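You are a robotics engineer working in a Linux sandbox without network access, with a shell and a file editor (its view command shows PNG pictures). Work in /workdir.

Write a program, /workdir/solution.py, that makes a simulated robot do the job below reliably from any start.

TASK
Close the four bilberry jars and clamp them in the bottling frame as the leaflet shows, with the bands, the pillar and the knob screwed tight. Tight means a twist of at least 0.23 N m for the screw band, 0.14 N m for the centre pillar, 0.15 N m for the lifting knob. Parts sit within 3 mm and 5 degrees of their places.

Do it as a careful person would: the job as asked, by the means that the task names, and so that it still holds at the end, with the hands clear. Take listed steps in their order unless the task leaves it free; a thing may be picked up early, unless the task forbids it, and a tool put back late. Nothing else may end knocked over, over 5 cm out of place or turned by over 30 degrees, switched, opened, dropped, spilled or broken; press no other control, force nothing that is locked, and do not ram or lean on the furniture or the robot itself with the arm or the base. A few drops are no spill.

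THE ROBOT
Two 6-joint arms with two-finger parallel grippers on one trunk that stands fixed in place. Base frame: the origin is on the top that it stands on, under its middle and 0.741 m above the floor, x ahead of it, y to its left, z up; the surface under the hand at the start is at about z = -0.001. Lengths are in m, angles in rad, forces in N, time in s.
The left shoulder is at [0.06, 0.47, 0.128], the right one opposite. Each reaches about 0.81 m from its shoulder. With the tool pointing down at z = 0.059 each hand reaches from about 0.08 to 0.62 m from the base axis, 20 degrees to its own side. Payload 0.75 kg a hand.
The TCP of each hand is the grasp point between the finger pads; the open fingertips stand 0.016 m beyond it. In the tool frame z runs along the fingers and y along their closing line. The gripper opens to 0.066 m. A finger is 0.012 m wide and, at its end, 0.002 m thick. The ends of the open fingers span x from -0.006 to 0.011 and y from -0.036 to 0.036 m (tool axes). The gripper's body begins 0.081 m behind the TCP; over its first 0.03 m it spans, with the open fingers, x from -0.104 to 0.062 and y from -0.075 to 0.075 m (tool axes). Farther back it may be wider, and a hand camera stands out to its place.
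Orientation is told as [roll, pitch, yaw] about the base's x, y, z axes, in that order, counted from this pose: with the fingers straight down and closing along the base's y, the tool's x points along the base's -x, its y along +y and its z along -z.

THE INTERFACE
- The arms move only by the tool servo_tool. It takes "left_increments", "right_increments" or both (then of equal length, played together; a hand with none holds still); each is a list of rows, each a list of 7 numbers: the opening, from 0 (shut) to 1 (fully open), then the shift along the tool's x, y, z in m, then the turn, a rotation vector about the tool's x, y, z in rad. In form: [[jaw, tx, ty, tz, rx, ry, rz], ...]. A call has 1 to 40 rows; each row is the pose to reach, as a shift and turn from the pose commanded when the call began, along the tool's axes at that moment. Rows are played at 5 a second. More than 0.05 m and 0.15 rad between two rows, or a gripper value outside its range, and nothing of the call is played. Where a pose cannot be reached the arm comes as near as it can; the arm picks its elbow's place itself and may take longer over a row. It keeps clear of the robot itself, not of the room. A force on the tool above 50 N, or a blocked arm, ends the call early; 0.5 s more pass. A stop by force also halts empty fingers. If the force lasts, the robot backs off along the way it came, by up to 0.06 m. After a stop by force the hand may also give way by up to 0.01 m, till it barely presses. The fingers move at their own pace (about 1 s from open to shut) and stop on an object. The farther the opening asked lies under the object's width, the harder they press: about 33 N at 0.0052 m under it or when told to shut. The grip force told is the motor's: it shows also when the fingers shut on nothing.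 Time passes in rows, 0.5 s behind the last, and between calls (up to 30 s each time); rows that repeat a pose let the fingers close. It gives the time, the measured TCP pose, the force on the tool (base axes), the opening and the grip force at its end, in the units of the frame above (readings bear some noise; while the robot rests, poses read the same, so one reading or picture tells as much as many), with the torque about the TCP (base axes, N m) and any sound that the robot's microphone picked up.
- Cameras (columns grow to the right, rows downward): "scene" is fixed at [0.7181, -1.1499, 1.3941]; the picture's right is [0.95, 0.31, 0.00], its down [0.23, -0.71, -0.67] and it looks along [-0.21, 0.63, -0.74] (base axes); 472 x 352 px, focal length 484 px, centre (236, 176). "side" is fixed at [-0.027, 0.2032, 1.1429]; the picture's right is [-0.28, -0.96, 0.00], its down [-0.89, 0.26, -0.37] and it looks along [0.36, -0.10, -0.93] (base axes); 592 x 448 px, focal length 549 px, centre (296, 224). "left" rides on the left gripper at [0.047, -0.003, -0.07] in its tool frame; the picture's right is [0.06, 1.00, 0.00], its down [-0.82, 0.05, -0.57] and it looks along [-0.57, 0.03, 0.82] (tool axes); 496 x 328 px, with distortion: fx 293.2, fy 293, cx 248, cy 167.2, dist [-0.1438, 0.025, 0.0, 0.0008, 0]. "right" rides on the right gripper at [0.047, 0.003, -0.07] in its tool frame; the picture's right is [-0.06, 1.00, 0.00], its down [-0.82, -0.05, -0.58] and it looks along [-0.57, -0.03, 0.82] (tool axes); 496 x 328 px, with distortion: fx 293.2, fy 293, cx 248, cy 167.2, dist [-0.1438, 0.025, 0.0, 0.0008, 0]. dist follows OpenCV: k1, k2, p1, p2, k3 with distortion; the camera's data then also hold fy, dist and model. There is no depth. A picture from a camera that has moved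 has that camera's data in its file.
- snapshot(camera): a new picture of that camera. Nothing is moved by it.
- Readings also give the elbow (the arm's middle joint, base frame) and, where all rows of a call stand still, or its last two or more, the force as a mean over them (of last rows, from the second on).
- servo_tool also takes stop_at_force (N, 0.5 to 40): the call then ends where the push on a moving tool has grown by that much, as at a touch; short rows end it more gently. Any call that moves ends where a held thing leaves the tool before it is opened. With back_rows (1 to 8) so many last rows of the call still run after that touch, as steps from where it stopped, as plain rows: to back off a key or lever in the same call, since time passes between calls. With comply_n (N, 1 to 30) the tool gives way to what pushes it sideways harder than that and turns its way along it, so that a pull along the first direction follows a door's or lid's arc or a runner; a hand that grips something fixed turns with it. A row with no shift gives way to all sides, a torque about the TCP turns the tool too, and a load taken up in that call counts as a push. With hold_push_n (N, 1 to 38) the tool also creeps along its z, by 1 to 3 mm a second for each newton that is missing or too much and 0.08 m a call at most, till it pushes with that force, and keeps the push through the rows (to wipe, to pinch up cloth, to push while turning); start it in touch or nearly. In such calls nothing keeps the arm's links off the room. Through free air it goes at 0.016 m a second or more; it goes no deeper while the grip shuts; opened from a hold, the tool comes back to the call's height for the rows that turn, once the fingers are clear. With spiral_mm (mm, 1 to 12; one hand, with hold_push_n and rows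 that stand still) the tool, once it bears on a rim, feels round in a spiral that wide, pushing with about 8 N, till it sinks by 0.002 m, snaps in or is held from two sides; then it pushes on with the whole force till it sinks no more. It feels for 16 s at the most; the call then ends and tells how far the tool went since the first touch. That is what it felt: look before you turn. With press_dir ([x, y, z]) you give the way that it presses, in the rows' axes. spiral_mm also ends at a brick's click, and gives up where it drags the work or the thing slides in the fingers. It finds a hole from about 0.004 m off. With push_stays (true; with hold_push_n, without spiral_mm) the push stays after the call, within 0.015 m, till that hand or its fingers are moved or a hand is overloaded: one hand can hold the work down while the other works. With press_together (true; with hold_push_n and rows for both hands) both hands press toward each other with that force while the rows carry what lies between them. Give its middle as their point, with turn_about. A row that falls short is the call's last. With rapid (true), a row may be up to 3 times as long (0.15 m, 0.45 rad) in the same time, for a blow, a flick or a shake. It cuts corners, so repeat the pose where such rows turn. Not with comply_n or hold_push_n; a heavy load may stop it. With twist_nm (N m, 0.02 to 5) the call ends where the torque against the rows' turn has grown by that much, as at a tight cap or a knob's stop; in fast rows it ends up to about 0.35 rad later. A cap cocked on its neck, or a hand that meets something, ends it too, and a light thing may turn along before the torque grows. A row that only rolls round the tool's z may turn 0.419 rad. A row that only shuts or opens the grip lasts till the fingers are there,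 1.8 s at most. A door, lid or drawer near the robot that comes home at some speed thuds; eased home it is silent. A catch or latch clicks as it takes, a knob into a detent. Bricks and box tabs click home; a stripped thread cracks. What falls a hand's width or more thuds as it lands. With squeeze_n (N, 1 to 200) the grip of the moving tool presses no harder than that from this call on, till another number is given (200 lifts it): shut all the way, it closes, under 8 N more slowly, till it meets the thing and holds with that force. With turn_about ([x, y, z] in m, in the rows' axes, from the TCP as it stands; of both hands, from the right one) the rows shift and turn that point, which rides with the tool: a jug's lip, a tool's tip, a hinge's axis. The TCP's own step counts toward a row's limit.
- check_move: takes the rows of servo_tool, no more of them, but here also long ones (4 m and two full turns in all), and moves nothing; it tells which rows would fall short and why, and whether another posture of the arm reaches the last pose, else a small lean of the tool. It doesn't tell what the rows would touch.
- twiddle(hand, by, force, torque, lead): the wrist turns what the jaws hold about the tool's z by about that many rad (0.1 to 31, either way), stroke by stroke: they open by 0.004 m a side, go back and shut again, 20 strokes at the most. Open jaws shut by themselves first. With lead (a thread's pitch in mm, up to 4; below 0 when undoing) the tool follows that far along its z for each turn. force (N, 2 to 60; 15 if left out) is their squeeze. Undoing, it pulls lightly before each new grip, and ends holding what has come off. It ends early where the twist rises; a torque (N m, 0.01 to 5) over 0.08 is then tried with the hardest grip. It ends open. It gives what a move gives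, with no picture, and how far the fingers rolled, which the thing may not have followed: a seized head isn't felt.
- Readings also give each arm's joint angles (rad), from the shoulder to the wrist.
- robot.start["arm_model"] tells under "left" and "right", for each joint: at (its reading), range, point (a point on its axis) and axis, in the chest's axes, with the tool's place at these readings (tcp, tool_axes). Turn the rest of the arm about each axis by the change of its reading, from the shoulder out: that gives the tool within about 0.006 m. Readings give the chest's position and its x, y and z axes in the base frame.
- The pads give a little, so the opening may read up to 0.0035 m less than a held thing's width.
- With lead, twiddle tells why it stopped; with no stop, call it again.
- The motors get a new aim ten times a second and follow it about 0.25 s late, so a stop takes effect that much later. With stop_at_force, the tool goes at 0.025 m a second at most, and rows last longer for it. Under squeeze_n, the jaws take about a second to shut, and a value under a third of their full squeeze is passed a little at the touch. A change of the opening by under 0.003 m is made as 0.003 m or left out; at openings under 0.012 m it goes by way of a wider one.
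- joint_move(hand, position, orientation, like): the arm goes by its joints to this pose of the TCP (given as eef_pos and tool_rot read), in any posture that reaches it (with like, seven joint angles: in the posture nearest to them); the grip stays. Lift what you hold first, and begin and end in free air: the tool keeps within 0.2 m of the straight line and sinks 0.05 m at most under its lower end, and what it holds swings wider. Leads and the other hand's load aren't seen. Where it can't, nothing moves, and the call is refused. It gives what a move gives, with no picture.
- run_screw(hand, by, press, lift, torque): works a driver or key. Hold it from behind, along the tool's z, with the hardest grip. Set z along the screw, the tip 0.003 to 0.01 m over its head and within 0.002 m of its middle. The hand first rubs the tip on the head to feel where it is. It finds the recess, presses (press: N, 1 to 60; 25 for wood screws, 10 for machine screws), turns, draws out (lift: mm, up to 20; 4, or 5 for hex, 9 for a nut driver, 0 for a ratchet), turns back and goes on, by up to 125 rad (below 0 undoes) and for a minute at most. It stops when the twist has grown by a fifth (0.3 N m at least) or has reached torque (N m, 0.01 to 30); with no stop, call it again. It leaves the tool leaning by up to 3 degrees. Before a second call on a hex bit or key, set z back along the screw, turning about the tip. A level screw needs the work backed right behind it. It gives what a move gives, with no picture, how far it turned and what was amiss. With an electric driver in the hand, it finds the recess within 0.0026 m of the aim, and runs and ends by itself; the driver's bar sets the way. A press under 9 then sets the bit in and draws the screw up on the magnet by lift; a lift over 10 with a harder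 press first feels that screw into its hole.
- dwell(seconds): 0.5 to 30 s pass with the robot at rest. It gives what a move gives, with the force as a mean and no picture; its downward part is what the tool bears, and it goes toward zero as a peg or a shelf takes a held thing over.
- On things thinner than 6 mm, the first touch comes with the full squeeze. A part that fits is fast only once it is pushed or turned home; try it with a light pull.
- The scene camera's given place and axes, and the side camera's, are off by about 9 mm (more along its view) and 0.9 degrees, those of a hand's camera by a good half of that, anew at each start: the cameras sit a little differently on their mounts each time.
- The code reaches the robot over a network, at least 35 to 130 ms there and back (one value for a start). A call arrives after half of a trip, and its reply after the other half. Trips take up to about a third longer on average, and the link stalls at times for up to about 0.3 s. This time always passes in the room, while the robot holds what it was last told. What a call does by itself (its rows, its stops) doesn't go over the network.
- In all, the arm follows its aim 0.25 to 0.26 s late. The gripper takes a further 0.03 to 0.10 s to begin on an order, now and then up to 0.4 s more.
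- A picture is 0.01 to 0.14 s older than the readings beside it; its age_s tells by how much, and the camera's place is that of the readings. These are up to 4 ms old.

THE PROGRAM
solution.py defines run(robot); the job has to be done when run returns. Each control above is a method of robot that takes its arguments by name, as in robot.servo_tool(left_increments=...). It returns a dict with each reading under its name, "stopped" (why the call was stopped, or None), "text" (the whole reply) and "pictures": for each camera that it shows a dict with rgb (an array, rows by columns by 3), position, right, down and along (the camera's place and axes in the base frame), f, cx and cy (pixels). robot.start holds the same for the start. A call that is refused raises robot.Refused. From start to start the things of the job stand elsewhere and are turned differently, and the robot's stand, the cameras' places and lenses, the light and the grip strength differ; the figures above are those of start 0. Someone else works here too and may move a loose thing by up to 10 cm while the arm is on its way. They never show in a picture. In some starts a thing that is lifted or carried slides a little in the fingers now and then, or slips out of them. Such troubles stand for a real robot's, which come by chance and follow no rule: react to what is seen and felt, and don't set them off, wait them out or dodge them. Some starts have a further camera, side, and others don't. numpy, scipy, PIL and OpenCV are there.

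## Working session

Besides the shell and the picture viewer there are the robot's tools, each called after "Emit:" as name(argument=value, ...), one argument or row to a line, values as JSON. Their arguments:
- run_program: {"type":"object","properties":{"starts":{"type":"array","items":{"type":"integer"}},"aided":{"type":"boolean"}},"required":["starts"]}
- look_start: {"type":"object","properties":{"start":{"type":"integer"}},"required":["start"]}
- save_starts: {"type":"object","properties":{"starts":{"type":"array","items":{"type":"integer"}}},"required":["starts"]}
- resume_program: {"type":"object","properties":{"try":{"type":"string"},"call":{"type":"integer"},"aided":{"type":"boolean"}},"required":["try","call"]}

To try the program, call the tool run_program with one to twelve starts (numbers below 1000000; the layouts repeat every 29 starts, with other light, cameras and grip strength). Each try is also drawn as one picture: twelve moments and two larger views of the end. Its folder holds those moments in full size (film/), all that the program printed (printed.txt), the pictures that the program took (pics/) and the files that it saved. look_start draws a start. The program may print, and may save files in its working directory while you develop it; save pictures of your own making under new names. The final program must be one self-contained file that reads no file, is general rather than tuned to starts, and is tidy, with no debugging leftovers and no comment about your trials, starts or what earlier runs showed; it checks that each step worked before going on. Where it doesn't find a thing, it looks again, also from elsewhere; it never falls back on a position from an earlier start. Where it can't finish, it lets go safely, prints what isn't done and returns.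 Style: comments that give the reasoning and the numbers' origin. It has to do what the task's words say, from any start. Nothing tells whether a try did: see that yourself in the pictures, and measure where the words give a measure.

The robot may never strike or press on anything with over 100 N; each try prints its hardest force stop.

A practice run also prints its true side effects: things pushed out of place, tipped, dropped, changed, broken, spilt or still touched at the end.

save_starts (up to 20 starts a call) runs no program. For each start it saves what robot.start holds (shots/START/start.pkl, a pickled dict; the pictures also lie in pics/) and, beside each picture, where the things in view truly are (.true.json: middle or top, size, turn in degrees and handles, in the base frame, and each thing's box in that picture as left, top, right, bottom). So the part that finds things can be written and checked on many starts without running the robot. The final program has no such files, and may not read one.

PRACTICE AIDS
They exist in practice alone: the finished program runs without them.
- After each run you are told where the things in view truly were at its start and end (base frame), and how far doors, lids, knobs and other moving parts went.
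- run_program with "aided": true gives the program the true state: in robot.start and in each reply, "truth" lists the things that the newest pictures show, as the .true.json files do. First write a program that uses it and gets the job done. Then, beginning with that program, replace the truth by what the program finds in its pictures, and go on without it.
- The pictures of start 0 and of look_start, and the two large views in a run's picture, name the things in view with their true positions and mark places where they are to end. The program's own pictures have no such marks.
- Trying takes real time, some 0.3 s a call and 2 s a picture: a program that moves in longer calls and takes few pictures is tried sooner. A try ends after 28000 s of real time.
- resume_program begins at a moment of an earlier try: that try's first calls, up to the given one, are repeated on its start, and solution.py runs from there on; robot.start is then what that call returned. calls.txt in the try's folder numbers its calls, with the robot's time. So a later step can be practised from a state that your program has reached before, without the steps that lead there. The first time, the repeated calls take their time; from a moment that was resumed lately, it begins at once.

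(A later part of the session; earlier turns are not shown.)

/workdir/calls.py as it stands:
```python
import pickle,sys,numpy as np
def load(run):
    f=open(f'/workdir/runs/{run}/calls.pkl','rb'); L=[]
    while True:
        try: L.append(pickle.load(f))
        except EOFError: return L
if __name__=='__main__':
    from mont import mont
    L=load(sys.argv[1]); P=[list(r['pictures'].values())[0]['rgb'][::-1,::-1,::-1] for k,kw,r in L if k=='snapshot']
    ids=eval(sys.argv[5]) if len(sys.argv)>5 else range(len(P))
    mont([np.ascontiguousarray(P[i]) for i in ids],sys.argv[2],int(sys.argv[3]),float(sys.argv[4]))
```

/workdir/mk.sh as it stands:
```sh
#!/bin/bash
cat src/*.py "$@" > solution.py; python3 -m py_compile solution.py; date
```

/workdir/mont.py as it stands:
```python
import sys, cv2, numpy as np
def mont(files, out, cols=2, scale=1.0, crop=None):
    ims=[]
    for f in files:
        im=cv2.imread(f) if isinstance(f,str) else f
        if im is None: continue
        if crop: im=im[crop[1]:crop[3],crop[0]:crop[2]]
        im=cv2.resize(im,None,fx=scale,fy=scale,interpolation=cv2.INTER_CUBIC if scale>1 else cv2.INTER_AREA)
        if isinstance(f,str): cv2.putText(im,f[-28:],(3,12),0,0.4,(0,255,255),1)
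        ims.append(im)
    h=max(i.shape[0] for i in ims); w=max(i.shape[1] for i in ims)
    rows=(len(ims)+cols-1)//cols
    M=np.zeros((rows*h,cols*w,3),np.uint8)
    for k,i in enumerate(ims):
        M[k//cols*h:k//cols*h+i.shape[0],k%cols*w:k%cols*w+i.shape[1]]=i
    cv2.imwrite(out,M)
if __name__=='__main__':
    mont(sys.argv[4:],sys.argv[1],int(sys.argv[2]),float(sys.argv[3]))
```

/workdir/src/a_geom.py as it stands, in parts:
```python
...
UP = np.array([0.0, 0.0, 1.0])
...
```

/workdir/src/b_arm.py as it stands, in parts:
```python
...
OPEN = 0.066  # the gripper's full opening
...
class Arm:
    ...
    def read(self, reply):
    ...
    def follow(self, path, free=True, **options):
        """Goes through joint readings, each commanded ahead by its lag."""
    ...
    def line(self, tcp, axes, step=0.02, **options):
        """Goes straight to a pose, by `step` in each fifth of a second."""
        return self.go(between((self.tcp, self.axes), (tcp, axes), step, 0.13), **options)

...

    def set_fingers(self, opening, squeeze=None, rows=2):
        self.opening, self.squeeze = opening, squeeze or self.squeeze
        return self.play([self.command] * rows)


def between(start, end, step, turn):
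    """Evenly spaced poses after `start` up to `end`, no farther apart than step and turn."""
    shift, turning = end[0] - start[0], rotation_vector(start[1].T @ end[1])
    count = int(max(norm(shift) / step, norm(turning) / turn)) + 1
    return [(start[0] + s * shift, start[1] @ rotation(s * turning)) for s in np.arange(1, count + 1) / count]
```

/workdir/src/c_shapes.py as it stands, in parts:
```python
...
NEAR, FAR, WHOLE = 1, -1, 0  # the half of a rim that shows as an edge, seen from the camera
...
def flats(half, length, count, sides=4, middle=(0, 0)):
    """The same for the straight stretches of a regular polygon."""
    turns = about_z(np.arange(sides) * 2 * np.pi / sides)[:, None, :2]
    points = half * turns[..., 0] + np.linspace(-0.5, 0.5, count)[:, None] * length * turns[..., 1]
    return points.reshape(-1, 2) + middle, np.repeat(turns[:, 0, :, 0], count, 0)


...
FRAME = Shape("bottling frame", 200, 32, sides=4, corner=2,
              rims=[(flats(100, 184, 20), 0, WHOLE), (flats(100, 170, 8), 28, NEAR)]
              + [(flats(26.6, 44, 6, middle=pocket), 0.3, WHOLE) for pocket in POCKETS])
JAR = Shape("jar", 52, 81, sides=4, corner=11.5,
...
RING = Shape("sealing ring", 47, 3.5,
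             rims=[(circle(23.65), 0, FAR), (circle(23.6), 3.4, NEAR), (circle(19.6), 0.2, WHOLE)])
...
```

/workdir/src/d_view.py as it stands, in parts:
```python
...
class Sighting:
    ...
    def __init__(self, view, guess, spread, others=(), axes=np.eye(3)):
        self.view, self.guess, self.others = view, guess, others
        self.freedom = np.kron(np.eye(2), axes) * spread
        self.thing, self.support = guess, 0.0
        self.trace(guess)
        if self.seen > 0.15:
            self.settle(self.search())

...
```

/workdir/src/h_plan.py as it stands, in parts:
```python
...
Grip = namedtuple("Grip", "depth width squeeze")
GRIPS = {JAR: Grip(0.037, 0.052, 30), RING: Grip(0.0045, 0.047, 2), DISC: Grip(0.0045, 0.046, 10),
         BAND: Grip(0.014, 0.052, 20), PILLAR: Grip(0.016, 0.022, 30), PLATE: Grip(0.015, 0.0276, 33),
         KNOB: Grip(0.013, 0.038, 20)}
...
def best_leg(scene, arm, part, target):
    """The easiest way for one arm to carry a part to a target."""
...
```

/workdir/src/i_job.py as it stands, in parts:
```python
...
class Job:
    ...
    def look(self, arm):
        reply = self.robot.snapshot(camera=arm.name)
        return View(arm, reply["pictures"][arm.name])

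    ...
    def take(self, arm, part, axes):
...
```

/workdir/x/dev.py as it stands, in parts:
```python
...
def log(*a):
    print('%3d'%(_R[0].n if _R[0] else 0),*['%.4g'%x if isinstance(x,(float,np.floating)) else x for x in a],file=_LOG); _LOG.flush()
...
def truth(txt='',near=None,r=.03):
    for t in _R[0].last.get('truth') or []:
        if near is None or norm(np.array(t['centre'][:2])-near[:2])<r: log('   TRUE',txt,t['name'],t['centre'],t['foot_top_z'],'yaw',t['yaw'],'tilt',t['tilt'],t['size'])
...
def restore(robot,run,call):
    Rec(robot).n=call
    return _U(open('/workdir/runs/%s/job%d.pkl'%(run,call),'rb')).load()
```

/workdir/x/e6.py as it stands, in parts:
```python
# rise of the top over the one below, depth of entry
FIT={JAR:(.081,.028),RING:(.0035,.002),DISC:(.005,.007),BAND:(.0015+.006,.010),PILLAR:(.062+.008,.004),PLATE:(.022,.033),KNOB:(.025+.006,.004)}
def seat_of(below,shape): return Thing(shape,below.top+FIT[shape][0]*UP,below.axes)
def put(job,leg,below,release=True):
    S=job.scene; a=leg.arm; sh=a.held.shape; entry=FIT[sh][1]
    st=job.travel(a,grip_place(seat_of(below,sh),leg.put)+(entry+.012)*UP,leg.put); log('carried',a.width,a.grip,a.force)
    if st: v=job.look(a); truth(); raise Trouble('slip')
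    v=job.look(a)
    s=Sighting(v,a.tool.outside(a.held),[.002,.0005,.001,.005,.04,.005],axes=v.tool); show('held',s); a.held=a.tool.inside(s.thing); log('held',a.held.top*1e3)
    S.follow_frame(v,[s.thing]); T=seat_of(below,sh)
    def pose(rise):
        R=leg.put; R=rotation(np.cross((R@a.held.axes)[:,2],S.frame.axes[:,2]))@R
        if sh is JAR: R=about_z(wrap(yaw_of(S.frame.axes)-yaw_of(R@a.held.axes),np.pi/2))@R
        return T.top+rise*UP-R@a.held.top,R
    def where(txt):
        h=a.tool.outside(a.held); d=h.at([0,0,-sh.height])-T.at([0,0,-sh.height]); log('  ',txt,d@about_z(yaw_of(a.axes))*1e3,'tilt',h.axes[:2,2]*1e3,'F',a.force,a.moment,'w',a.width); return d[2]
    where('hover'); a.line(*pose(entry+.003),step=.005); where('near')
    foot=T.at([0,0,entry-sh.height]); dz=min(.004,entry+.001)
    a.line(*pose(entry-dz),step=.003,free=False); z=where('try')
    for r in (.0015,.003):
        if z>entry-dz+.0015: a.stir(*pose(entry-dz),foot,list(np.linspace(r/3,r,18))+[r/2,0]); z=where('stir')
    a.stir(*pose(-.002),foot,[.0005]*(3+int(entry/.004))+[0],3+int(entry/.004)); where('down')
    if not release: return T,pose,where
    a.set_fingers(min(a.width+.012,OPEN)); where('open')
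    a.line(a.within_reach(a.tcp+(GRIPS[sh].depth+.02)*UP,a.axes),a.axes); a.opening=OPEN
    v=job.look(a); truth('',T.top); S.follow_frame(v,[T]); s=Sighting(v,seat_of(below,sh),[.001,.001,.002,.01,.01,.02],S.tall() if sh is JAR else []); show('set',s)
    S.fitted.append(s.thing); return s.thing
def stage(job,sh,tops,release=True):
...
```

Emit:
run_program(
  starts=[1,0,26],
  aided=true,
)

```text
start 1: the program ran to its end; ended at 177 s after 109 calls; force stops 0; side effects: none; picture: runs/011_start1/film.png
truly, at the start (base frame, m): bottling frame middle [0.236, 0.095, 0.018], turned -171.0 degrees; bilberry jar middle [0.396, 0.354, 0.036], turned -115.0 degrees; sealing ring middle [0.233, -0.083, 0.021], turned -97.0 degrees; glass disc middle [0.119, -0.07, 0.001], turned 112.0 degrees; bilberry jar middle [0.195, 0.328, 0.036], turned 53.0 degrees; sealing ring middle [0.306, -0.092, 0.021], turned -97.0 degrees; glass disc middle [0.213, -0.21, 0.001], turned -129.0 degrees; bilberry jar middle [0.509, 0.389, 0.036], turned 122.0 degrees; sealing ring middle [0.38, -0.1, 0.021], turned -97.0 degrees; glass disc middle [0.482, -0.021, 0.001], turned -20.0 degrees; bilberry jar middle [0.429, 0.221, 0.036], turned 69.0 degrees; sealing ring middle [0.453, -0.109, 0.021], turned -97.0 degrees; glass disc middle [0.399, -0.357, 0.001], turned -169.0 degrees; keeper plate middle [0.522, 0.566, 0.006], turned -168.0 degrees; screw band middle [0.321, -0.183, 0.005], turned -98.0 degrees; screw band middle [0.249, -0.342, 0.005], turned -133.0 degrees
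truly, at the end (base frame, m): bottling frame middle [0.236, 0.098, 0.018], turned -170.0 degrees; bilberry jar middle [0.172, 0.143, 0.043], turned -170.0 degrees; sealing ring middle [0.233, -0.083, 0.021], turned -97.0 degrees; glass disc middle [0.119, -0.07, 0.001], turned 112.0 degrees; bilberry jar middle [0.19, 0.033, 0.043], turned 10.0 degrees; sealing ring middle [0.306, -0.092, 0.021], turned -97.0 degrees; glass disc middle [0.213, -0.21, 0.001], turned -129.0 degrees; bilberry jar middle [0.283, 0.162, 0.043], turned 10.0 degrees; sealing ring middle [0.38, -0.1, 0.021], turned -97.0 degrees; glass disc middle [0.482, -0.021, 0.001], turned -20.0 degrees; bilberry jar middle [0.301, 0.052, 0.043], turned 10.0 degrees; sealing ring middle [0.453, -0.109, 0.021], turned -97.0 degrees; glass disc middle [0.399, -0.357, 0.001], turned -169.0 degrees; keeper plate middle [0.522, 0.566, 0.006], turned -168.0 degrees; screw band middle [0.321, -0.183, 0.005], turned -98.0 degrees; screw band middle [0.249, -0.342, 0.005], turned -133.0 degrees

start 0: the program ran to its end; ended at 194 s after 111 calls; force stops 0; side effects: none; picture: runs/011_start0/film.png
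truly, at the start (base frame, m): bottling frame middle [0.336, 0.044, 0.022], turned -77.0 degrees; bilberry jar middle [0.097, 0.101, 0.039], turned -65.0 degrees; sealing ring middle [0.311, -0.131, 0.025], turned -82.0 degrees; glass disc middle [0.398, -0.201, 0.005], turned -79.0 degrees; bilberry jar middle [0.37, 0.318, 0.039], turned 172.0 degrees; sealing ring middle [0.384, -0.12, 0.025], turned -82.0 degrees; glass disc middle [0.136, -0.07, 0.005], turned -42.0 degrees; bilberry jar middle [0.463, 0.28, 0.039], turned -136.0 degrees; sealing ring middle [0.458, -0.109, 0.025], turned -82.0 degrees; glass disc middle [0.35, -0.382, 0.005], turned -72.0 degrees; bilberry jar middle [0.172, 0.299, 0.039], turned -47.0 degrees; sealing ring middle [0.531, -0.099, 0.025], turned -82.0 degrees; glass disc middle [0.551, -0.341, 0.005], turned -145.0 degrees; keeper plate middle [0.283, 0.486, 0.01], turned 81.0 degrees; screw band middle [0.438, -0.327, 0.009], turned 119.0 degrees; screw band middle [0.172, -0.173, 0.009], turned -28.0 degrees
truly, at the end (base frame, m): bottling frame middle [0.336, 0.041, 0.022], turned -77.0 degrees; bilberry jar middle [0.378, 0.108, 0.046], turned -167.0 degrees; sealing ring middle [0.311, -0.131, 0.025], turned -82.0 degrees; glass disc middle [0.398, -0.201, 0.005], turned -79.0 degrees; bilberry jar middle [0.294, -0.027, 0.046], turned 103.0 degrees; sealing ring middle [0.384, -0.12, 0.025], turned -82.0 degrees; glass disc middle [0.136, -0.07, 0.005], turned -42.0 degrees; bilberry jar middle [0.269, 0.083, 0.046], turned 103.0 degrees; sealing ring middle [0.458, -0.109, 0.025], turned -82.0 degrees; glass disc middle [0.35, -0.382, 0.005], turned -72.0 degrees; bilberry jar middle [0.404, -0.001, 0.046],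 turned -76.0 degrees; sealing ring middle [0.531, -0.099, 0.025], turned -82.0 degrees; glass disc middle [0.551, -0.341, 0.005], turned -145.0 degrees; keeper plate middle [0.283, 0.486, 0.01], turned 81.0 degrees; screw band middle [0.438, -0.327, 0.009], turned 119.0 degrees; screw band middle [0.172, -0.173, 0.009], turned -28.0 degrees

start 26: the program ran to its end; ended at 198 s after 113 calls; force stops 0; side effects: none; picture: runs/011_start26/film.png
truly, at the start (base frame, m): bottling frame middle [0.39, 0.033, 0.021], turned -97.0 degrees; bilberry jar middle [0.197, 0.359, 0.038], turned -70.0 degrees; sealing ring middle [0.297, -0.14, 0.024], turned -87.0 degrees; glass disc middle [0.163, -0.336, 0.004], turned -143.0 degrees; bilberry jar middle [0.45, 0.225, 0.038], turned -116.0 degrees; sealing ring middle [0.371, -0.135, 0.024], turned -87.0 degrees; glass disc middle [0.079, -0.166, 0.004], turned -47.0 degrees; bilberry jar middle [0.145, 0.234, 0.038], turned -150.0 degrees; sealing ring middle [0.445, -0.131, 0.024], turned -87.0 degrees; glass disc middle [0.508, -0.218, 0.004], turned 86.0 degrees; bilberry jar middle [0.316, 0.216, 0.038], turned 113.0 degrees; sealing ring middle [0.519, -0.127, 0.024], turned -87.0 degrees; glass disc middle [0.228, -0.252, 0.004], turned 93.0 degrees; keeper plate middle [0.393, 0.438, 0.009], turned -64.0 degrees; screw band middle [0.165, -0.166, 0.008], turned 13.0 degrees; screw band middle [0.575, -0.289, 0.008], turned 82.0 degrees
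truly, at the end (base frame, m): bottling frame middle [0.39, 0.032, 0.021], turned -98.0 degrees; bilberry jar middle [0.438, -0.031, 0.045], turned 81.0 degrees; sealing ring middle [0.297, -0.14, 0.024], turned -87.0 degrees; glass disc middle [0.163, -0.336, 0.004], turned -143.0 degrees; bilberry jar middle [0.453, 0.081, 0.045], turned -98.0 degrees; sealing ring middle [0.371, -0.135, 0.024], turned -87.0 degrees; glass disc middle [0.079, -0.166, 0.004], turned -47.0 degrees; bilberry jar middle [0.327, -0.016, 0.045], turned 172.0 degrees; sealing ring middle [0.445, -0.131, 0.024], turned -87.0 degrees; glass disc middle [0.508, -0.218, 0.004], turned 86.0 degrees; bilberry jar middle [0.342, 0.096, 0.045], turned 83.0 degrees; sealing ring middle [0.519, -0.127, 0.024], turned -87.0 degrees; glass disc middle [0.228, -0.252, 0.004], turned 93.0 degrees; keeper plate middle [0.393, 0.438, 0.009], turned -64.0 degrees; screw band middle [0.165, -0.166, 0.008], turned 13.0 degrees; screw band middle [0.575, -0.289, 0.008], turned 82.0 degrees
```

```bash
cd /workdir && for s in 0; do echo == $s; grep -v "TRUE.*\(ring\|disc\|band\|plate\)\|  at \|take" runs/011_start$s/log.txt | cut -c1-130; done
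```

```text
== 0
 48 SAVED
 48 ===== jar left lean 0.2 cost 1.022
 56   shut [-1.19 -1.32 -0.02] [ 0.5 -0.7  4.2] 0.0515 32.6
 57 carried 0.0515 32.5 [  9.6 -12.6   5.6]
 58 SEE 3 held jar sup 0.64 seen 0.96 d [ 0.08 -0.03 -0.12] [-0.57 -9.23 -0.32]
 58 held [ -3.16  -0.03 -20.36]
 58 SEE 4 frame bottling frame sup 0.00 seen 0.14 d [0. 0. 0.] [0. 0. 0.]
 58    hover [-2.39  6.53 30.19] tilt [3.31 1.16] F [  9.6 -12.6   5.6] [0.14 0.02 0.04] w 0.0515
 59    near [-0.19  2.27 30.08] tilt [ 2.62 -0.46] F [ 6.6 -6.9 -1.1] [ 0.13  0.17 -0.01] w 0.0515
 60    try [ 0.71  2.16 27.56] tilt [-4.22  3.06] F [  8.8 -10.1   5.3] [ 0.23  0.33 -0.1 ] w 0.0515
 61    stir [-0.21  0.33 26.07] tilt [-4.26 -0.88] F [-0.4  0.3 -3. ] [-0.13 -0.16 -0.05] w 0.0515
 62    stir [ 0.06  0.24 17.1 ] tilt [ 3.93 -6.37] F [ 0.1  0.6 -0.3] [ 0.18  0.05 -0.04] w 0.0515
 63    down [2.3  1.23 2.66] tilt [-5.97 10.95] F [-0.9  3.  10. ] [-0.06  0.42 -0.08] w 0.0515
 64    open [2.3  1.23 2.76] tilt [-5.97 10.95] F [-1.2  3.  -0.6] [-0.11 -0.07  0.01] w 0.0634
 66    TRUE  bilberry jar [0.404, -0.001, 0.046] [0.006, 0.087] yaw -76 tilt 0 [0.052, 0.052, 0.081]
 66 SEE 5 frame bottling frame sup 0.94 seen 0.18 d [-1.71  0.77 -0.35] [ 0.81 -0.08  1.3 ]
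 66 SEE 6 set jar sup 0.70 seen 0.87 d [-0.71  0.47 -2.25] [-3.84 -2.79  1.41]
 66 SAVED
 66 ===== jar left lean 1.49e-08 cost 0.8299
 73   shut [-0.15  1.4   1.  ] [-0.2  2.   2.2] 0.0512 33
 74 carried 0.0512 33.5 [ 2.  -1.8  2.5]
 75 SEE 9 held jar sup 0.71 seen 0.96 d [ 0.11  0.24 -0.21] [ 0.77 -2.23  0.4 ]
 75 held [  3.17   0.24 -22.23]
 75 SEE 10 frame bottling frame sup 0.89 seen 0.19 d [ 0.23  0.   -1.13] [ 0.89  0.71 -3.27]
 75    hover [-1.7  -2.88 41.11] tilt [15.41 -1.73] F [ 2.  -1.8  2.5] [0.11 0.14 0.01] w 0.0512
 76    near [-1.99 -1.   28.89] tilt [ 8.89 -5.16] F [ 1.6 -1.3  2.9] [0.11 0.17 0.03] w 0.0512
 77    try [-0.09 -0.42 23.84] tilt [2.45 0.66] F [0.9 0.  1.2] [-0.01  0.11  0.07] w 0.0512
 78    down [ 0.59 -0.43  2.25] tilt [-0.1   2.15] F [0.4 0.  6.5] [0.15 0.21 0.03] w 0.0512
 79    open [ 0.69 -0.45  2.25] tilt [-0.1   2.15] F [ 2.3 -2.2  1. ] [0.18 0.06 0.01] w 0.0634
 81    TRUE  bilberry jar [0.378, 0.108, 0.046] [0.006, 0.087] yaw -167 tilt 0 [0.052, 0.052, 0.081]
 81 SEE 11 frame bottling frame sup 0.91 seen 0.37 d [-0.13 -0.6  -1.05] [0.99 0.94 2.84]
 81 SEE 12 set jar sup 0.66 seen 1.00 d [-0.06 -0.03 -1.42] [  1.45 -20.64   1.31]
 81 SAVED
 81 ===== jar left lean 0 cost 0.3731
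 88   shut [0.51 0.84 0.84] [-4.7  1.2  4.1] 0.0512 32.6
 89 carried 0.0512 33.1 [ 0.1 -2.5  2.9]
 90 SEE 15 held jar sup 0.75 seen 0.96 d [ 0.03  0.02 -0.22] [ 0.37 -4.35  0.86]
 90 held [  2.57   0.02 -22.05]
 90 SEE 16 frame bottling frame sup 0.00 seen 0.13 d [0. 0. 0.] [0. 0. 0.]
 90    hover [-0.21  1.1  43.26] tilt [4.25 6.81] F [ 0.1 -2.5  2.9] [ 0.2   0.08 -0.01] w 0.0512
 91    near [ 0.05 -0.2  31.79] tilt [ 2.27 -3.95] F [ 2.4 -1.7  2.5] [ 0.13  0.15 -0.01] w 0.0512
 92    try [ 0.51  0.02 24.01] tilt [ 3.58 -5.63] F [ 1.1 -0.5  2.6] [0.28 0.13 0.05] w 0.0512
 93    down [0.31 0.72 2.61] tilt [ 1.98 -0.05] F [ 0.  -0.1  9.9] [0.19 0.26 0.06] w 0.0512
 94    open [0.76 0.03 2.62] tilt [4.72 1.52] F [ 1.8 -2.2 -0.5] [ 0.22  0.03 -0.02] w 0.0634
 96    TRUE  bilberry jar [0.269, 0.083, 0.046] [0.006, 0.087] yaw 103 tilt 0 [0.052, 0.052, 0.081]
 96 SEE 17 frame bottling frame sup 0.95 seen 0.43 d [ 0.24  0.24 -0.83] [ 0.4  -1.32  0.63]
 96 SEE 18 set jar sup 0.60 seen 1.00 d [-0.23  0.21 -1.86] [-8.96 -3.75  1.82]
 96 SAVED
 96 ===== jar left lean 0 cost 0.2751
103   shut [ 0.64 -0.46 -0.12] [ 1.9 -0.9  3.6] 0.0515 32.6
104 carried 0.0515 32.7 [  8.6 -17.2   0.4]
105 SEE 21 held jar sup 0.69 seen 0.96 d [ 0.38 -0.08 -0.13] [ 1.81 -6.63  0.14]
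105 held [  2.7   -0.08 -21.02]
105 SEE 22 frame bottling frame sup 0.00 seen 0.10 d [0. 0. 0.] [0. 0. 0.]
105    hover [-1.71  2.14 34.3 ] tilt [ 5.1  -6.33] F [  8.6 -17.2   0.4] [ 0.19  0.12 -0.03] w 0.0515
106    near [-0.47  1.77 27.87] tilt [ 1.87 -0.29] F [  8.5 -16.4   1. ] [0.17 0.13 0.02] w 0.0515
107    try [ 0.13  0.25 22.96] tilt [-0.5   1.29] F [  7.3 -14.7   0. ] [0.18 0.1  0.  ] w 0.0515
108    down [ 0.45 -0.02  2.49] tilt [-0.76 -3.13] F [ 1.9 -3.4 14.6] [0.17 0.35 0.12] w 0.0515
109    open [ 0.55 -0.52  2.5 ] tilt [ 1.98 -1.56] F [-2.7  5.  -0.9] [-0.15 -0.1  -0.01] w 0.0634
111    TRUE  bilberry jar [0.294, -0.027, 0.046] [0.006, 0.087] yaw 103 tilt 0 [0.052, 0.052, 0.081]
111 SEE 23 frame bottling frame sup 0.00 seen 0.14 d [0. 0. 0.] [0. 0. 0.]
111 SEE 24 set jar sup 0.63 seen 1.00 d [-0.68 -0.06 -1.78] [ -0.51 -12.34  13.2 ]
111 SAVED
```

```bash
cd /workdir && python3 mont.py tmp/a.png 3 0.55 runs/011_start0/seen/{003,005,010,016,021,024}.jpg; for s in 1 26; do grep "=====\|hover\|near\|try\|stir\|down" runs/011_start$s/log.txt | cut -c1-75; done
```

```text
 48 ===== jar left lean 0 cost 0.1578
 58    hover [ 3.61  1.02 37.84] tilt [ 0.2  31.85] F [ 1.5 -0.4  1.8] [0.1
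 59    near [ 0.24 -0.58 27.41] tilt [ 5.31 -0.11] F [-0.7  0.4  0.1] [-0.2
 60    try [-1.53 -1.07 22.27] tilt [ 1.09 -8.28] F [ 1.8 -2.4  1.7] [0.01 
 61    down [-2.5   0.45  4.39] tilt [ 2.5 -3.8] F [-2.7  3.  16.4] [0.18 0
 64 ===== jar left lean 0 cost 0.03258
 73    hover [ 0.58  1.09 38.16] tilt [-0.71 -3.62] F [ 0.6 -1.8  2.4] [ 0.
 74    near [-0.35  1.03 32.33] tilt [-2.76 -2.94] F [ 1.2 -2.7  1.5] [0.16
 75    try [-0.32  0.44 23.57] tilt [-5.56  1.65] F [ 0.7 -0.9  2.1] [0.16 
 76    down [-0.15  0.37  2.3 ] tilt [-5.89  3.66] F [-0.5  1.3  7.5] [ 0.3
 79 ===== jar left lean 0 cost 0.03192
 88    hover [ 0.67  0.33 40.19] tilt [1.68 8.27] F [ 0.9 -1.9  2. ] [ 0.2 
 89    near [-0.3  2.3 30.6] tilt [-5.29 -0.24] F [1. 0. 0.] [ 0.04 -0.01 -
 90    try [-0.33  0.88 25.22] tilt [-2.84 -1.76] F [ 1.2 -1.9  0.8] [ 0.24
 91    down [ 0.71 -0.29  1.76] tilt [-2.05  3.55] F [0.5 0.2 9.4] [-0.06  
 94 ===== jar left lean 0 cost 0.004991
103    hover [-1.53 -0.51 39.03] tilt [6.53 2.64] F [ 1.2 -0.8  1.3] [ 0.19
104    near [-0.88  0.   29.72] tilt [ 2.17 -3.34] F [ 1.2 -0.7  2. ] [ 0.2
105    try [ 0.12  0.2  24.  ] tilt [ 2.1  -3.36] F [-1.1 -0.1  1.7] [0.21 
106    down [0.73 0.68 1.23] tilt [1.27 7.73] F [ 0.4 -2.5 18.2] [0.55 0.05
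 48 ===== jar left lean 0.4 cost 8.794
 59    hover [-0.67  4.8  46.04] tilt [-9.18 14.23] F [ 3.4 -3.8  2.3] [ 0.
 60    near [-1.16  0.81 29.59] tilt [ 4.   -1.73] F [-0.7 -0.1  0.6] [ 0.0
 61    try [-1.68  0.14 26.97] tilt [-0.35  1.1 ] F [ 15.5 -15.5   2.6] [0.
 62    stir [-0.73  0.58 25.02] tilt [-2.1  -3.75] F [-10.8  13.9  -4.1] [-
 63    down [-0.76 -0.26  2.78] tilt [-0.53  1.21] F [10.2 -9.4  2.2] [-0.0
 66 ===== jar left lean 0.1 cost 0.4491
 75    hover [-2.06 -0.29 35.08] tilt [ 3.69 -6.52] F [ 4.8 -5.3  0.4] [ 0.
 76    near [-1.16  0.5  27.76] tilt [ 0.6 -1.7] F [ 4.  -4.4  2.5] [ 0.15 
 77    try [-0.08 -0.6  26.77] tilt [-4.    1.81] F [-1.3  0.9  1.8] [ 0.16
 78    stir [-0.11 -0.92 26.72] tilt [2.36 5.16] F [ 1.1 -1.6  3.7] [-0.04 
 79    stir [-0.1  -0.68 26.47] tilt [-1.65 -0.3 ] F [-2.4  3.3  2.9] [-0.0
 80    down [ 3.45 -2.74 25.64] tilt [-24.95  23.29] F [-0.8  1.5 26.1] [ 0
 83 ===== jar left lean 0 cost 0.3915
 92    hover [ 0.3   1.97 38.49] tilt [-13.69  -4.67] F [ 0.8 -0.7  1.7] [ 
 93    near [-1.08  2.21 28.47] tilt [-0.25 -8.38] F [-1.6  1.5  0.8] [ 0.0
 94    try [ 1.17 -0.55 23.24] tilt [-0.31  3.75] F [ 1.  -2.9  1.4] [ 0.14
 95    down [ 1.57 -1.18  2.65] tilt [-5.15  8.95] F [ 3.  -4.8 15.1] [0.54
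 98 ===== jar left lean 0.1 cost 0.3625
107    hover [-1.96 -1.36 31.72] tilt [13.28 -5.82] F [  6.3 -12.3   0.5] [
108    near [-1.31 -0.78 26.57] tilt [ 3.44 -3.16] F [  9.1 -13.3   0.1] [0
109    try [-0.46  0.18 22.55] tilt [-3.19  0.12] F [-4.9 10.1 -2.6] [-0.19
110    down [0.51 0.83 2.09] tilt [-4.28  7.23] F [ 5.1 -6.5 13.4] [0.61 0.
```

View /workdir/tmp/a.png

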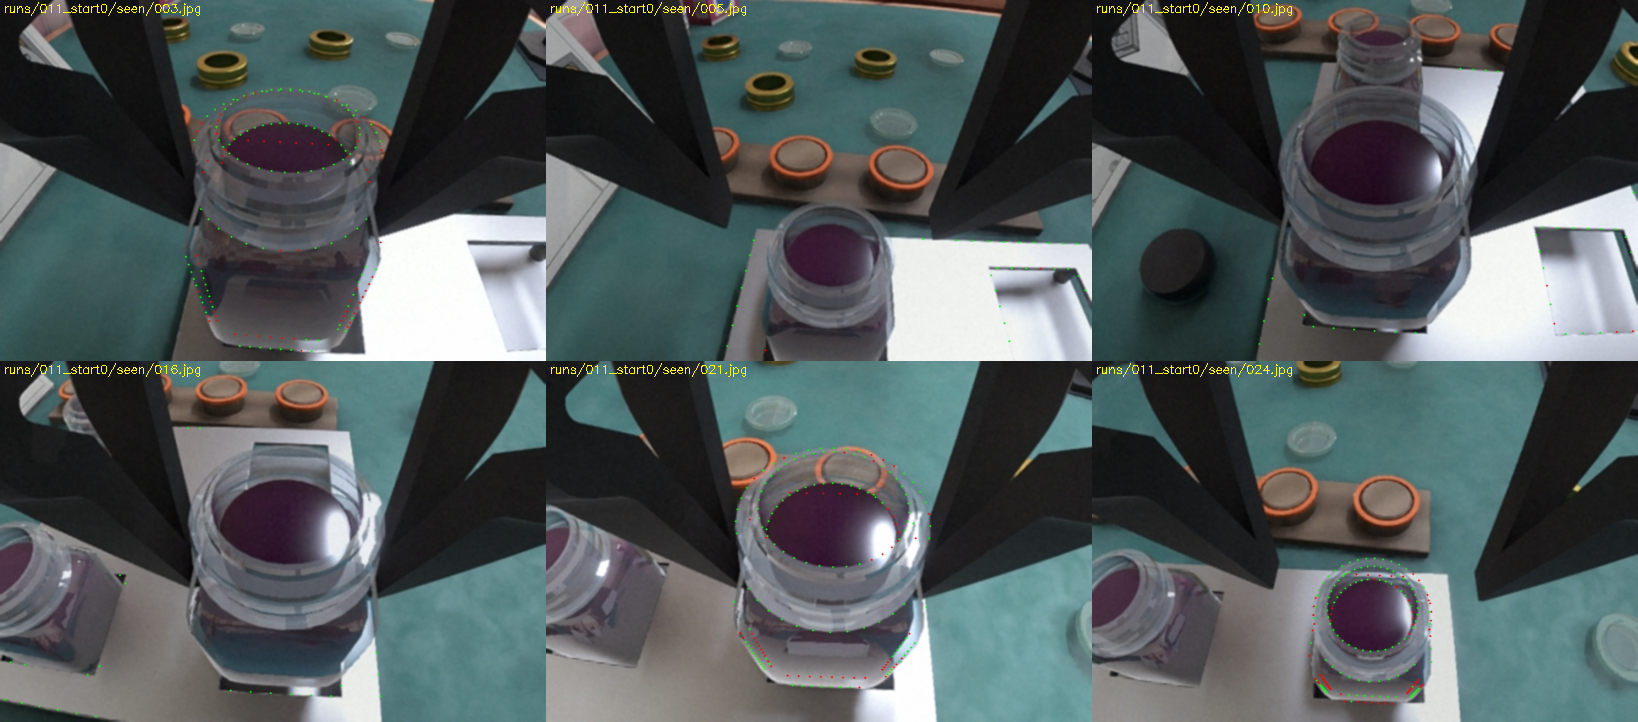

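```bash
cd /workdir && python3 - <<'E'
s=open('src/c_shapes.py').read()
s=s.replace("(flats(100, 184, 20), 0, WHOLE)","(flats(100, 190, 32), 0, WHOLE)").replace("flats(26.6, 44, 6, middle","flats(26.6, 46, 8, middle")
open('src/c_shapes.py','w').write(s)
s=open('src/d_view.py').read()
s=s.replace("if self.seen > 0.15:","if len(self.points) > 15:")
open('src/d_view.py','w').write(s)
s=open('x/e6.py').read()
s=s.replace("JAR:(.081,.028)","JAR:(.081,.025)").replace("(entry+.012)","(entry+.016)")
open('x/e6.py','w').write(s)
E
cat > x/r.py <<'E'
def run(robot):
    job=restore(robot,'011_start0',111); S=job.scene
    stage(job,RING,job.tops)
E
./mk.sh x/dev.py x/e6.py x/r.py
```

```text
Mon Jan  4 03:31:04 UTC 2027
```

Emit:
resume_program(
  try="011_start0",
  call=111,
  aided=true,
)

```text
start 0: the program ran to its end; ended at 254 s after 40 calls; force stops 0; side effects: none; picture: runs/012_start0/film.png
truly, at the start (base frame, m): bottling frame middle [0.336, 0.044, 0.022], turned -77.0 degrees; bilberry jar middle [0.097, 0.101, 0.039], turned -65.0 degrees; sealing ring middle [0.311, -0.131, 0.025], turned -82.0 degrees; glass disc middle [0.398, -0.201, 0.005], turned -79.0 degrees; bilberry jar middle [0.37, 0.318, 0.039], turned 172.0 degrees; sealing ring middle [0.384, -0.12, 0.025], turned -82.0 degrees; glass disc middle [0.136, -0.07, 0.005], turned -42.0 degrees; bilberry jar middle [0.463, 0.28, 0.039], turned -136.0 degrees; sealing ring middle [0.458, -0.109, 0.025], turned -82.0 degrees; glass disc middle [0.35, -0.382, 0.005], turned -72.0 degrees; bilberry jar middle [0.172, 0.299, 0.039], turned -47.0 degrees; sealing ring middle [0.531, -0.099, 0.025], turned -82.0 degrees; glass disc middle [0.551, -0.341, 0.005],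 turned -145.0 degrees; keeper plate middle [0.283, 0.486, 0.01], turned 81.0 degrees; screw band middle [0.438, -0.327, 0.009], turned 119.0 degrees; screw band middle [0.172, -0.173, 0.009], turned -28.0 degrees
truly, at the end (base frame, m): bottling frame middle [0.336, 0.041, 0.022], turned -77.0 degrees; bilberry jar middle [0.378, 0.108, 0.046], turned -167.0 degrees; sealing ring middle [0.319, -0.126, 0.023], turned -119.0 degrees; glass disc middle [0.398, -0.201, 0.005], turned -79.0 degrees; bilberry jar middle [0.294, -0.027, 0.046], turned 103.0 degrees; sealing ring middle [0.379, -0.116, 0.023], turned -74.0 degrees; glass disc middle [0.136, -0.07, 0.005], turned -42.0 degrees; bilberry jar middle [0.269, 0.083, 0.046], turned 103.0 degrees; sealing ring middle [0.474, -0.101, 0.022], turned -144.0 degrees; glass disc middle [0.35, -0.382, 0.005], turned -72.0 degrees; bilberry jar middle [0.404, -0.001, 0.046], turned -76.0 degrees; sealing ring middle [0.535, -0.098, 0.023], turned -93.0 degrees; glass disc middle [0.551, -0.341, 0.005], turned -145.0 degrees; keeper plate middle [0.283, 0.486, 0.01], turned 81.0 degrees; screw band middle [0.438, -0.327, 0.009], turned 119.0 degrees; screw band middle [0.172, -0.173, 0.009], turned -28.0 degrees
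```

```bash
cd /workdir && d=$(ls -d runs/* | tail -1); echo $d; grep -v "TRUE.*\(jar\|frame\|disc\|band\|plate\)" $d/log.txt | cut -c1-110; ls $d/seen | wc -l
```

```text
runs/012_start0
111 ===== sealing ring right lean 0 cost 4.916
114 SEE 1 take sealing ring sup 0.88 seen 1.00 d [-1.04 -0.07  0.65] [0. 0. 0.]
115   at [2.6  0.18 3.2 ]
116 SEE 2 take sealing ring sup 0.95 seen 1.00 d [-0.07  0.06 -0.46] [0. 0. 0.]
117   at [ 1.35 -0.78  0.85]
118   at [ 0.86 -0.31  0.56] [1.3 0.6 3.5]
119   shut [ 0.33 -1.07  1.05] [-1.5 -1.7  2.8] 0.0465 3.6
120    [servo_tool] stopped in row 6 (right hand): the held thing left the tool; the commanded pose is now the
120 carried 0.0188 0.1 [-0.6 -1.7 -0.4]
121    TRUE  sealing ring [0.322, -0.124, 0.023] [0.005, 0.041] yaw -119 tilt 32 [0.047, 0.047, 0.004]
121    TRUE  sealing ring [0.384, -0.121, 0.025] [0.023, 0.027] yaw -81 tilt 0 [0.047, 0.047, 0.004]
121    TRUE  sealing ring [0.457, -0.11, 0.025] [0.023, 0.027] yaw -81 tilt 0 [0.047, 0.047, 0.004]
121    TRUE  sealing ring [0.53, -0.099, 0.025] [0.023, 0.027] yaw -81 tilt 0 [0.047, 0.047, 0.004]
121 TROUBLE slip
121 SAVED
121 ===== sealing ring right lean 0 cost 4.782
124 SEE 3 take sealing ring sup 0.88 seen 1.00 d [ 0.35 -1.28  0.56] [0. 0. 0.]
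125   at [1.21 2.37 1.95]
126 SEE 4 take sealing ring sup 0.94 seen 1.00 d [-0.24 -0.   -0.27] [0. 0. 0.]
127   at [0.53 2.54 0.15]
128   at [1.37 2.15 1.12] [0.6 1.7 3.3]
129   shut [1.75 1.75 2.4 ] [-2.4 -2.1  2.7] 0.0465 4.3
130    [servo_tool] stopped in row 5 (right hand): the held thing left the tool; the commanded pose is now the
130 carried 0.0241 0 [-3.9 -2.4 -3.1]
131    TRUE  sealing ring [0.321, -0.124, 0.023] [0.005, 0.041] yaw -119 tilt 32 [0.047, 0.047, 0.004]
131    TRUE  sealing ring [0.381, -0.114, 0.023] [0.008, 0.038] yaw -74 tilt 33 [0.047, 0.047, 0.004]
131    TRUE  sealing ring [0.456, -0.11, 0.025] [0.023, 0.027] yaw -81 tilt 0 [0.047, 0.047, 0.004]
131    TRUE  sealing ring [0.529, -0.099, 0.025] [0.023, 0.027] yaw -81 tilt 0 [0.047, 0.047, 0.004]
131 TROUBLE slip
131 SAVED
131 ===== sealing ring right lean 0 cost 4.749
134 SEE 5 take sealing ring sup 0.88 seen 1.00 d [ 1.63 -0.63  0.71] [0. 0. 0.]
135   at [1.96 0.44 3.39]
136 SEE 6 take sealing ring sup 0.92 seen 1.00 d [-0.07 -0.06 -0.56] [0. 0. 0.]
137   at [0.85 0.42 0.68]
138   at [0.72 1.08 0.99] [2.1 1.9 4.2]
139   shut [1.73 0.72 3.69] [-8.3 -8.1  0.2] 0.0465 4.7
140    [servo_tool] stopped in row 8 (right hand): the held thing left the tool; the commanded pose is now the
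140 carried 0.0267 0.1 [8.5 8.3 5.8]
141    TRUE  sealing ring [0.32, -0.125, 0.023] [0.005, 0.041] yaw -119 tilt 32 [0.047, 0.047, 0.004]
141    TRUE  sealing ring [0.38, -0.115, 0.023] [0.009, 0.038] yaw -74 tilt 33 [0.047, 0.047, 0.004]
141    TRUE  sealing ring [0.476, -0.099, 0.022] [0.008, 0.037] yaw -144 tilt 30 [0.047, 0.047, 0.004]
141    TRUE  sealing ring [0.528, -0.1, 0.025] [0.023, 0.027] yaw -81 tilt 0 [0.047, 0.047, 0.004]
141 TROUBLE slip
141 SAVED
141 ===== sealing ring right lean 0.2 cost 6.968
144 SEE 7 take sealing ring sup 0.86 seen 1.00 d [ 2.49 -0.8  -0.4 ] [0. 0. 0.]
145   at [0.87 0.65 3.65]
146 SEE 8 take sealing ring sup 0.97 seen 1.00 d [ 0.01 -0.21 -0.23] [0. 0. 0.]
147   at [0.44 0.4  0.67]
148   at [-0.5  -0.52  0.22] [4.5 1.7 3. ]
149   shut [ 1.52 -0.77  3.14] [6.1 3.9 6.2] 0.0469 4
150    [servo_tool] stopped in row 5 (right hand): the held thing left the tool; the commanded pose is now the
150 carried 0.03 0 [7.2 5.9 3.3]
151    TRUE  sealing ring [0.319, -0.126, 0.023] [0.005, 0.041] yaw -119 tilt 32 [0.047, 0.047, 0.004]
151    TRUE  sealing ring [0.379, -0.116, 0.023] [0.009, 0.038] yaw -74 tilt 33 [0.047, 0.047, 0.004]
151    TRUE  sealing ring [0.474, -0.101, 0.022] [0.008, 0.037] yaw -144 tilt 30 [0.047, 0.047, 0.004]
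151    TRUE  sealing ring [0.535, -0.098, 0.023] [0.004, 0.042] yaw -93 tilt 33 [0.047, 0.047, 0.004]
151 TROUBLE slip
151 SAVED
9
```

```bash
cd /workdir && python3 calls.py 012_start0 tmp/a.png 3 1.1 "[1,2,4,5,7,8]"
```

```text
(no output)
```

View /workdir/tmp/a.png

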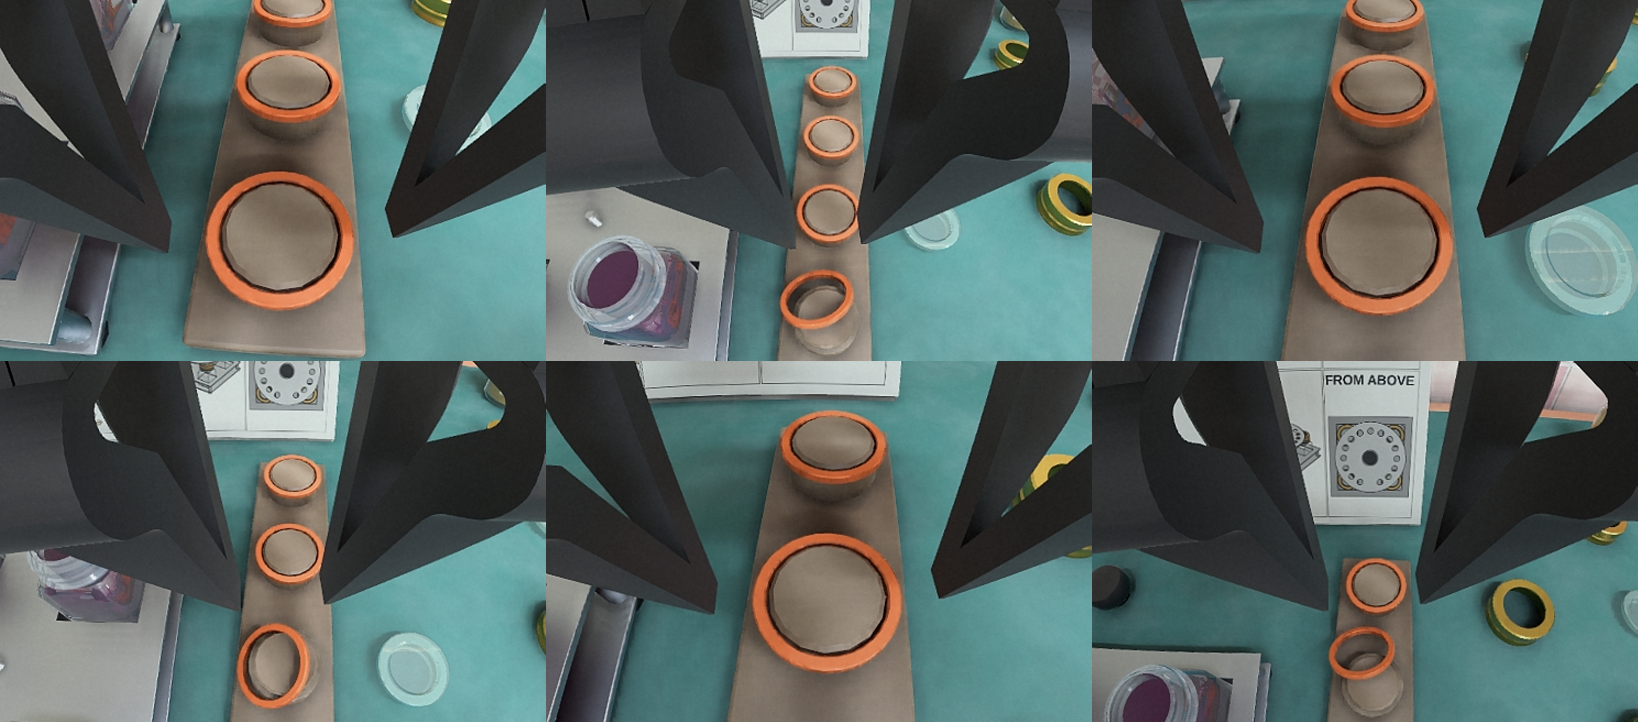

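```bash
cd /workdir && python3 - <<'E'
s=open('src/b_arm.py').read()
a=s.index("    def set_fingers"); b=s.index("def between")
s=s[:a]+'''    def set_fingers(self, opening, squeeze=None):
        """Meanwhile each joint is commanded to the middle of friction's band, so that none creeps."""
        self.opening, self.squeeze, self.way = opening, squeeze or self.squeeze, np.zeros(6)
        return self.follow([self.angles] * (2 + int(abs(opening - self.width) / 0.015)), free=False)


'''+s[b:]
open('src/b_arm.py','w').write(s)
E
cat > x/r.py <<'E'
def run(robot):
    job=restore(robot,'011_start0',111); S=job.scene; a=job.arms[1]
    for p,(dep,sq) in zip(sorted([t for t in S.loose if t.shape is RING],key=lambda t:t.top[0]),[(.0045,2),(.0045,6),(.0045,20),(.011,6)]):
        GRIPS[RING]=Grip(dep,.047,sq); R=best_leg(S,a,p,p).take
        job.take(a,p,R); t0=a.tcp
        for h in (.003,.006,.012,.03):
            st=a.line(t0+h*UP,R,.003); log(h,(a.tcp-t0)*1e3,a.width,a.grip,a.force)
            if h in(.006,.03) or st: v=job.look(a); truth('',p.top)
            if st: break
        if not st: a.line(t0,R,.004)
        a.set_fingers(OPEN)
E
./mk.sh x/dev.py x/e6.py x/r.py
```

```text
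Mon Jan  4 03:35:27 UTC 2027
```

Emit:
resume_program(
  try="011_start0",
  call=111,
  aided=true,
)

```text
start 0: the program ran to its end; ended at 269 s after 51 calls; force stops 0; side effects: none; picture: runs/013_start0/film.png
truly, at the start (base frame, m): bottling frame middle [0.336, 0.044, 0.022], turned -77.0 degrees; bilberry jar middle [0.097, 0.101, 0.039], turned -65.0 degrees; sealing ring middle [0.311, -0.131, 0.025], turned -82.0 degrees; glass disc middle [0.398, -0.201, 0.005], turned -79.0 degrees; bilberry jar middle [0.37, 0.318, 0.039], turned 172.0 degrees; sealing ring middle [0.384, -0.12, 0.025], turned -82.0 degrees; glass disc middle [0.136, -0.07, 0.005], turned -42.0 degrees; bilberry jar middle [0.463, 0.28, 0.039], turned -136.0 degrees; sealing ring middle [0.458, -0.109, 0.025], turned -82.0 degrees; glass disc middle [0.35, -0.382, 0.005], turned -72.0 degrees; bilberry jar middle [0.172, 0.299, 0.039], turned -47.0 degrees; sealing ring middle [0.531, -0.099, 0.025], turned -82.0 degrees; glass disc middle [0.551, -0.341, 0.005], turned -145.0 degrees; keeper plate middle [0.283, 0.486, 0.01], turned 81.0 degrees; screw band middle [0.438, -0.327, 0.009], turned 119.0 degrees; screw band middle [0.172, -0.173, 0.009], turned -28.0 degrees
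truly, at the end (base frame, m): bottling frame middle [0.336, 0.041, 0.022], turned -77.0 degrees; bilberry jar middle [0.378, 0.108, 0.046], turned -167.0 degrees; sealing ring middle [0.309, -0.123, 0.025], turned -84.0 degrees; glass disc middle [0.398, -0.201, 0.005], turned -79.0 degrees; bilberry jar middle [0.294, -0.027, 0.046], turned 103.0 degrees; sealing ring middle [0.387, -0.108, 0.023], turned -100.0 degrees; glass disc middle [0.136, -0.07, 0.005], turned -42.0 degrees; bilberry jar middle [0.269, 0.083, 0.046], turned 103.0 degrees; sealing ring middle [0.459, -0.097, 0.023], turned -86.0 degrees; glass disc middle [0.35, -0.382, 0.005], turned -72.0 degrees; bilberry jar middle [0.404, -0.001, 0.046], turned -76.0 degrees; sealing ring middle [0.522, -0.084, 0.023], turned -85.0 degrees; glass disc middle [0.551, -0.341, 0.005], turned -145.0 degrees; keeper plate middle [0.283, 0.486, 0.01], turned 81.0 degrees; screw band middle [0.438, -0.327, 0.009], turned 119.0 degrees; screw band middle [0.172, -0.173, 0.009], turned -28.0 degrees
```

```bash
cd /workdir && d=$(ls -d runs/* | tail -1); echo $d; grep -v "TRUE.*\(jar\|frame\|disc\|band\|plate\)\|SEE" $d/log.txt | cut -c1-110;  python3 calls.py ${d#runs/} tmp/a.png 4 .85 "[i for i in range(len(P)) if i%4>1]"
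```

```text
runs/013_start0
115   at [1.95 0.33 3.12]
117   at [ 1.04 -0.26  0.22]
118   at [1.   0.77 0.49] [-0.3  1.9  3.7]
119   shut [1.52 1.52 0.9 ] [-1.  -2.7 -0.4] 0.0465 4.5
120 0.003 [-2.22  1.18  0.79] 0.0465 3.8 [ 2.7  2.8 -3.5]
121 0.006 [-0.15  1.35  6.94] 0.0459 4.3 [ 0.1 -0.6 -4.6]
122    TRUE  sealing ring [0.31, -0.128, 0.027] [0.024, 0.031] yaw -82 tilt 3 [0.047, 0.047, 0.004]
123    [servo_tool] stopped in row 3 (right hand): the held thing left the tool; the commanded pose is now the
123 0.012 [-0.42  1.46 13.02] 0.0234 0.1 [0.6 1.  1.7]
124    TRUE  sealing ring [0.31, -0.129, 0.025] [0.023, 0.027] yaw -83 tilt 0 [0.047, 0.047, 0.004]
128   at [-2.65  3.1  -8.29]
130   at [ 0.54  2.03 -2.64]
131   at [ 0.64  1.06 -1.8 ] [1.8 2.5 3.5]
132   shut [ 0.88  2.14 -2.58] [-2.9 -3.1  0.7] 0.0462 7.5
133 0.003 [0.03 1.07 3.76] 0.0459 8.7 [ 1.6  0.8 -2.5]
134 0.006 [-0.98  0.8   5.39] 0.0449 7.3 [ 4.3  4.8 -2.3]
135    TRUE  sealing ring [0.384, -0.116, 0.028] [0.025, 0.032] yaw -87 tilt 3 [0.047, 0.047, 0.004]
136    [servo_tool] stopped in row 4 (right hand): the held thing left the tool; the commanded pose is now the
136 0.012 [ 1.04  0.72 14.35] 0.0149 0.2 [-4.2 -4.2 -2.4]
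137    TRUE  sealing ring [0.39, -0.107, 0.023] [0.004, 0.042] yaw -103 tilt 33 [0.047, 0.047, 0.004]
141   at [-1.38  1.31  0.  ]
143   at [-0.87  1.5  -0.05]
144   at [-0.08  0.15 -1.53] [3.5 2.7 3.4]
145   shut [ 0.68  2.32 -2.64] [-6.  -6.4 -0.3] 0.0455 18.2
146    [servo_tool] stopped in row 3 (right hand): the held thing left the tool; the commanded pose is now the
146 0.003 [-0.04  2.77  6.33] 0.0208 13.4 [1.  0.2 0.3]
147    TRUE  sealing ring [0.457, -0.101, 0.03] [0.028, 0.032] yaw -89 tilt 0 [0.047, 0.047, 0.004]
151   at [-2.36 -2.77 -5.19]
153   at [ 2.05 -2.97  0.72]
154   at [ 0.36 -0.02 -0.32] [-12.6 -10.8   0.6]
155   shut [ 1.25 -0.24  0.62] [4.2 3.1 0.3] 0.0449 8.2
156 0.003 [-0.23 -0.72  0.34] 0.0449 8.3 [11.1  7.9 -1. ]
157 0.006 [-1.06  0.47  4.41] 0.0439 11.5 [-1.4 -1.6 -4.3]
158    TRUE  sealing ring [0.528, -0.095, 0.029] [0.025, 0.033] yaw -83 tilt 4 [0.047, 0.047, 0.004]
159 0.012 [ 0.31  1.21 12.88] 0.0386 0.4 [ 5.3  5.5 -3.1]
160    [servo_tool] stopped in row 4 (right hand): the held thing left the tool; the commanded pose is now the
160 0.03 [ 0.63  1.38 24.34] 0.0168 0 [-4.5 -4.5 -1.3]
161    TRUE  sealing ring [0.522, -0.086, 0.023] [0.004, 0.042] yaw -85 tilt 33 [0.047, 0.047, 0.004]
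```

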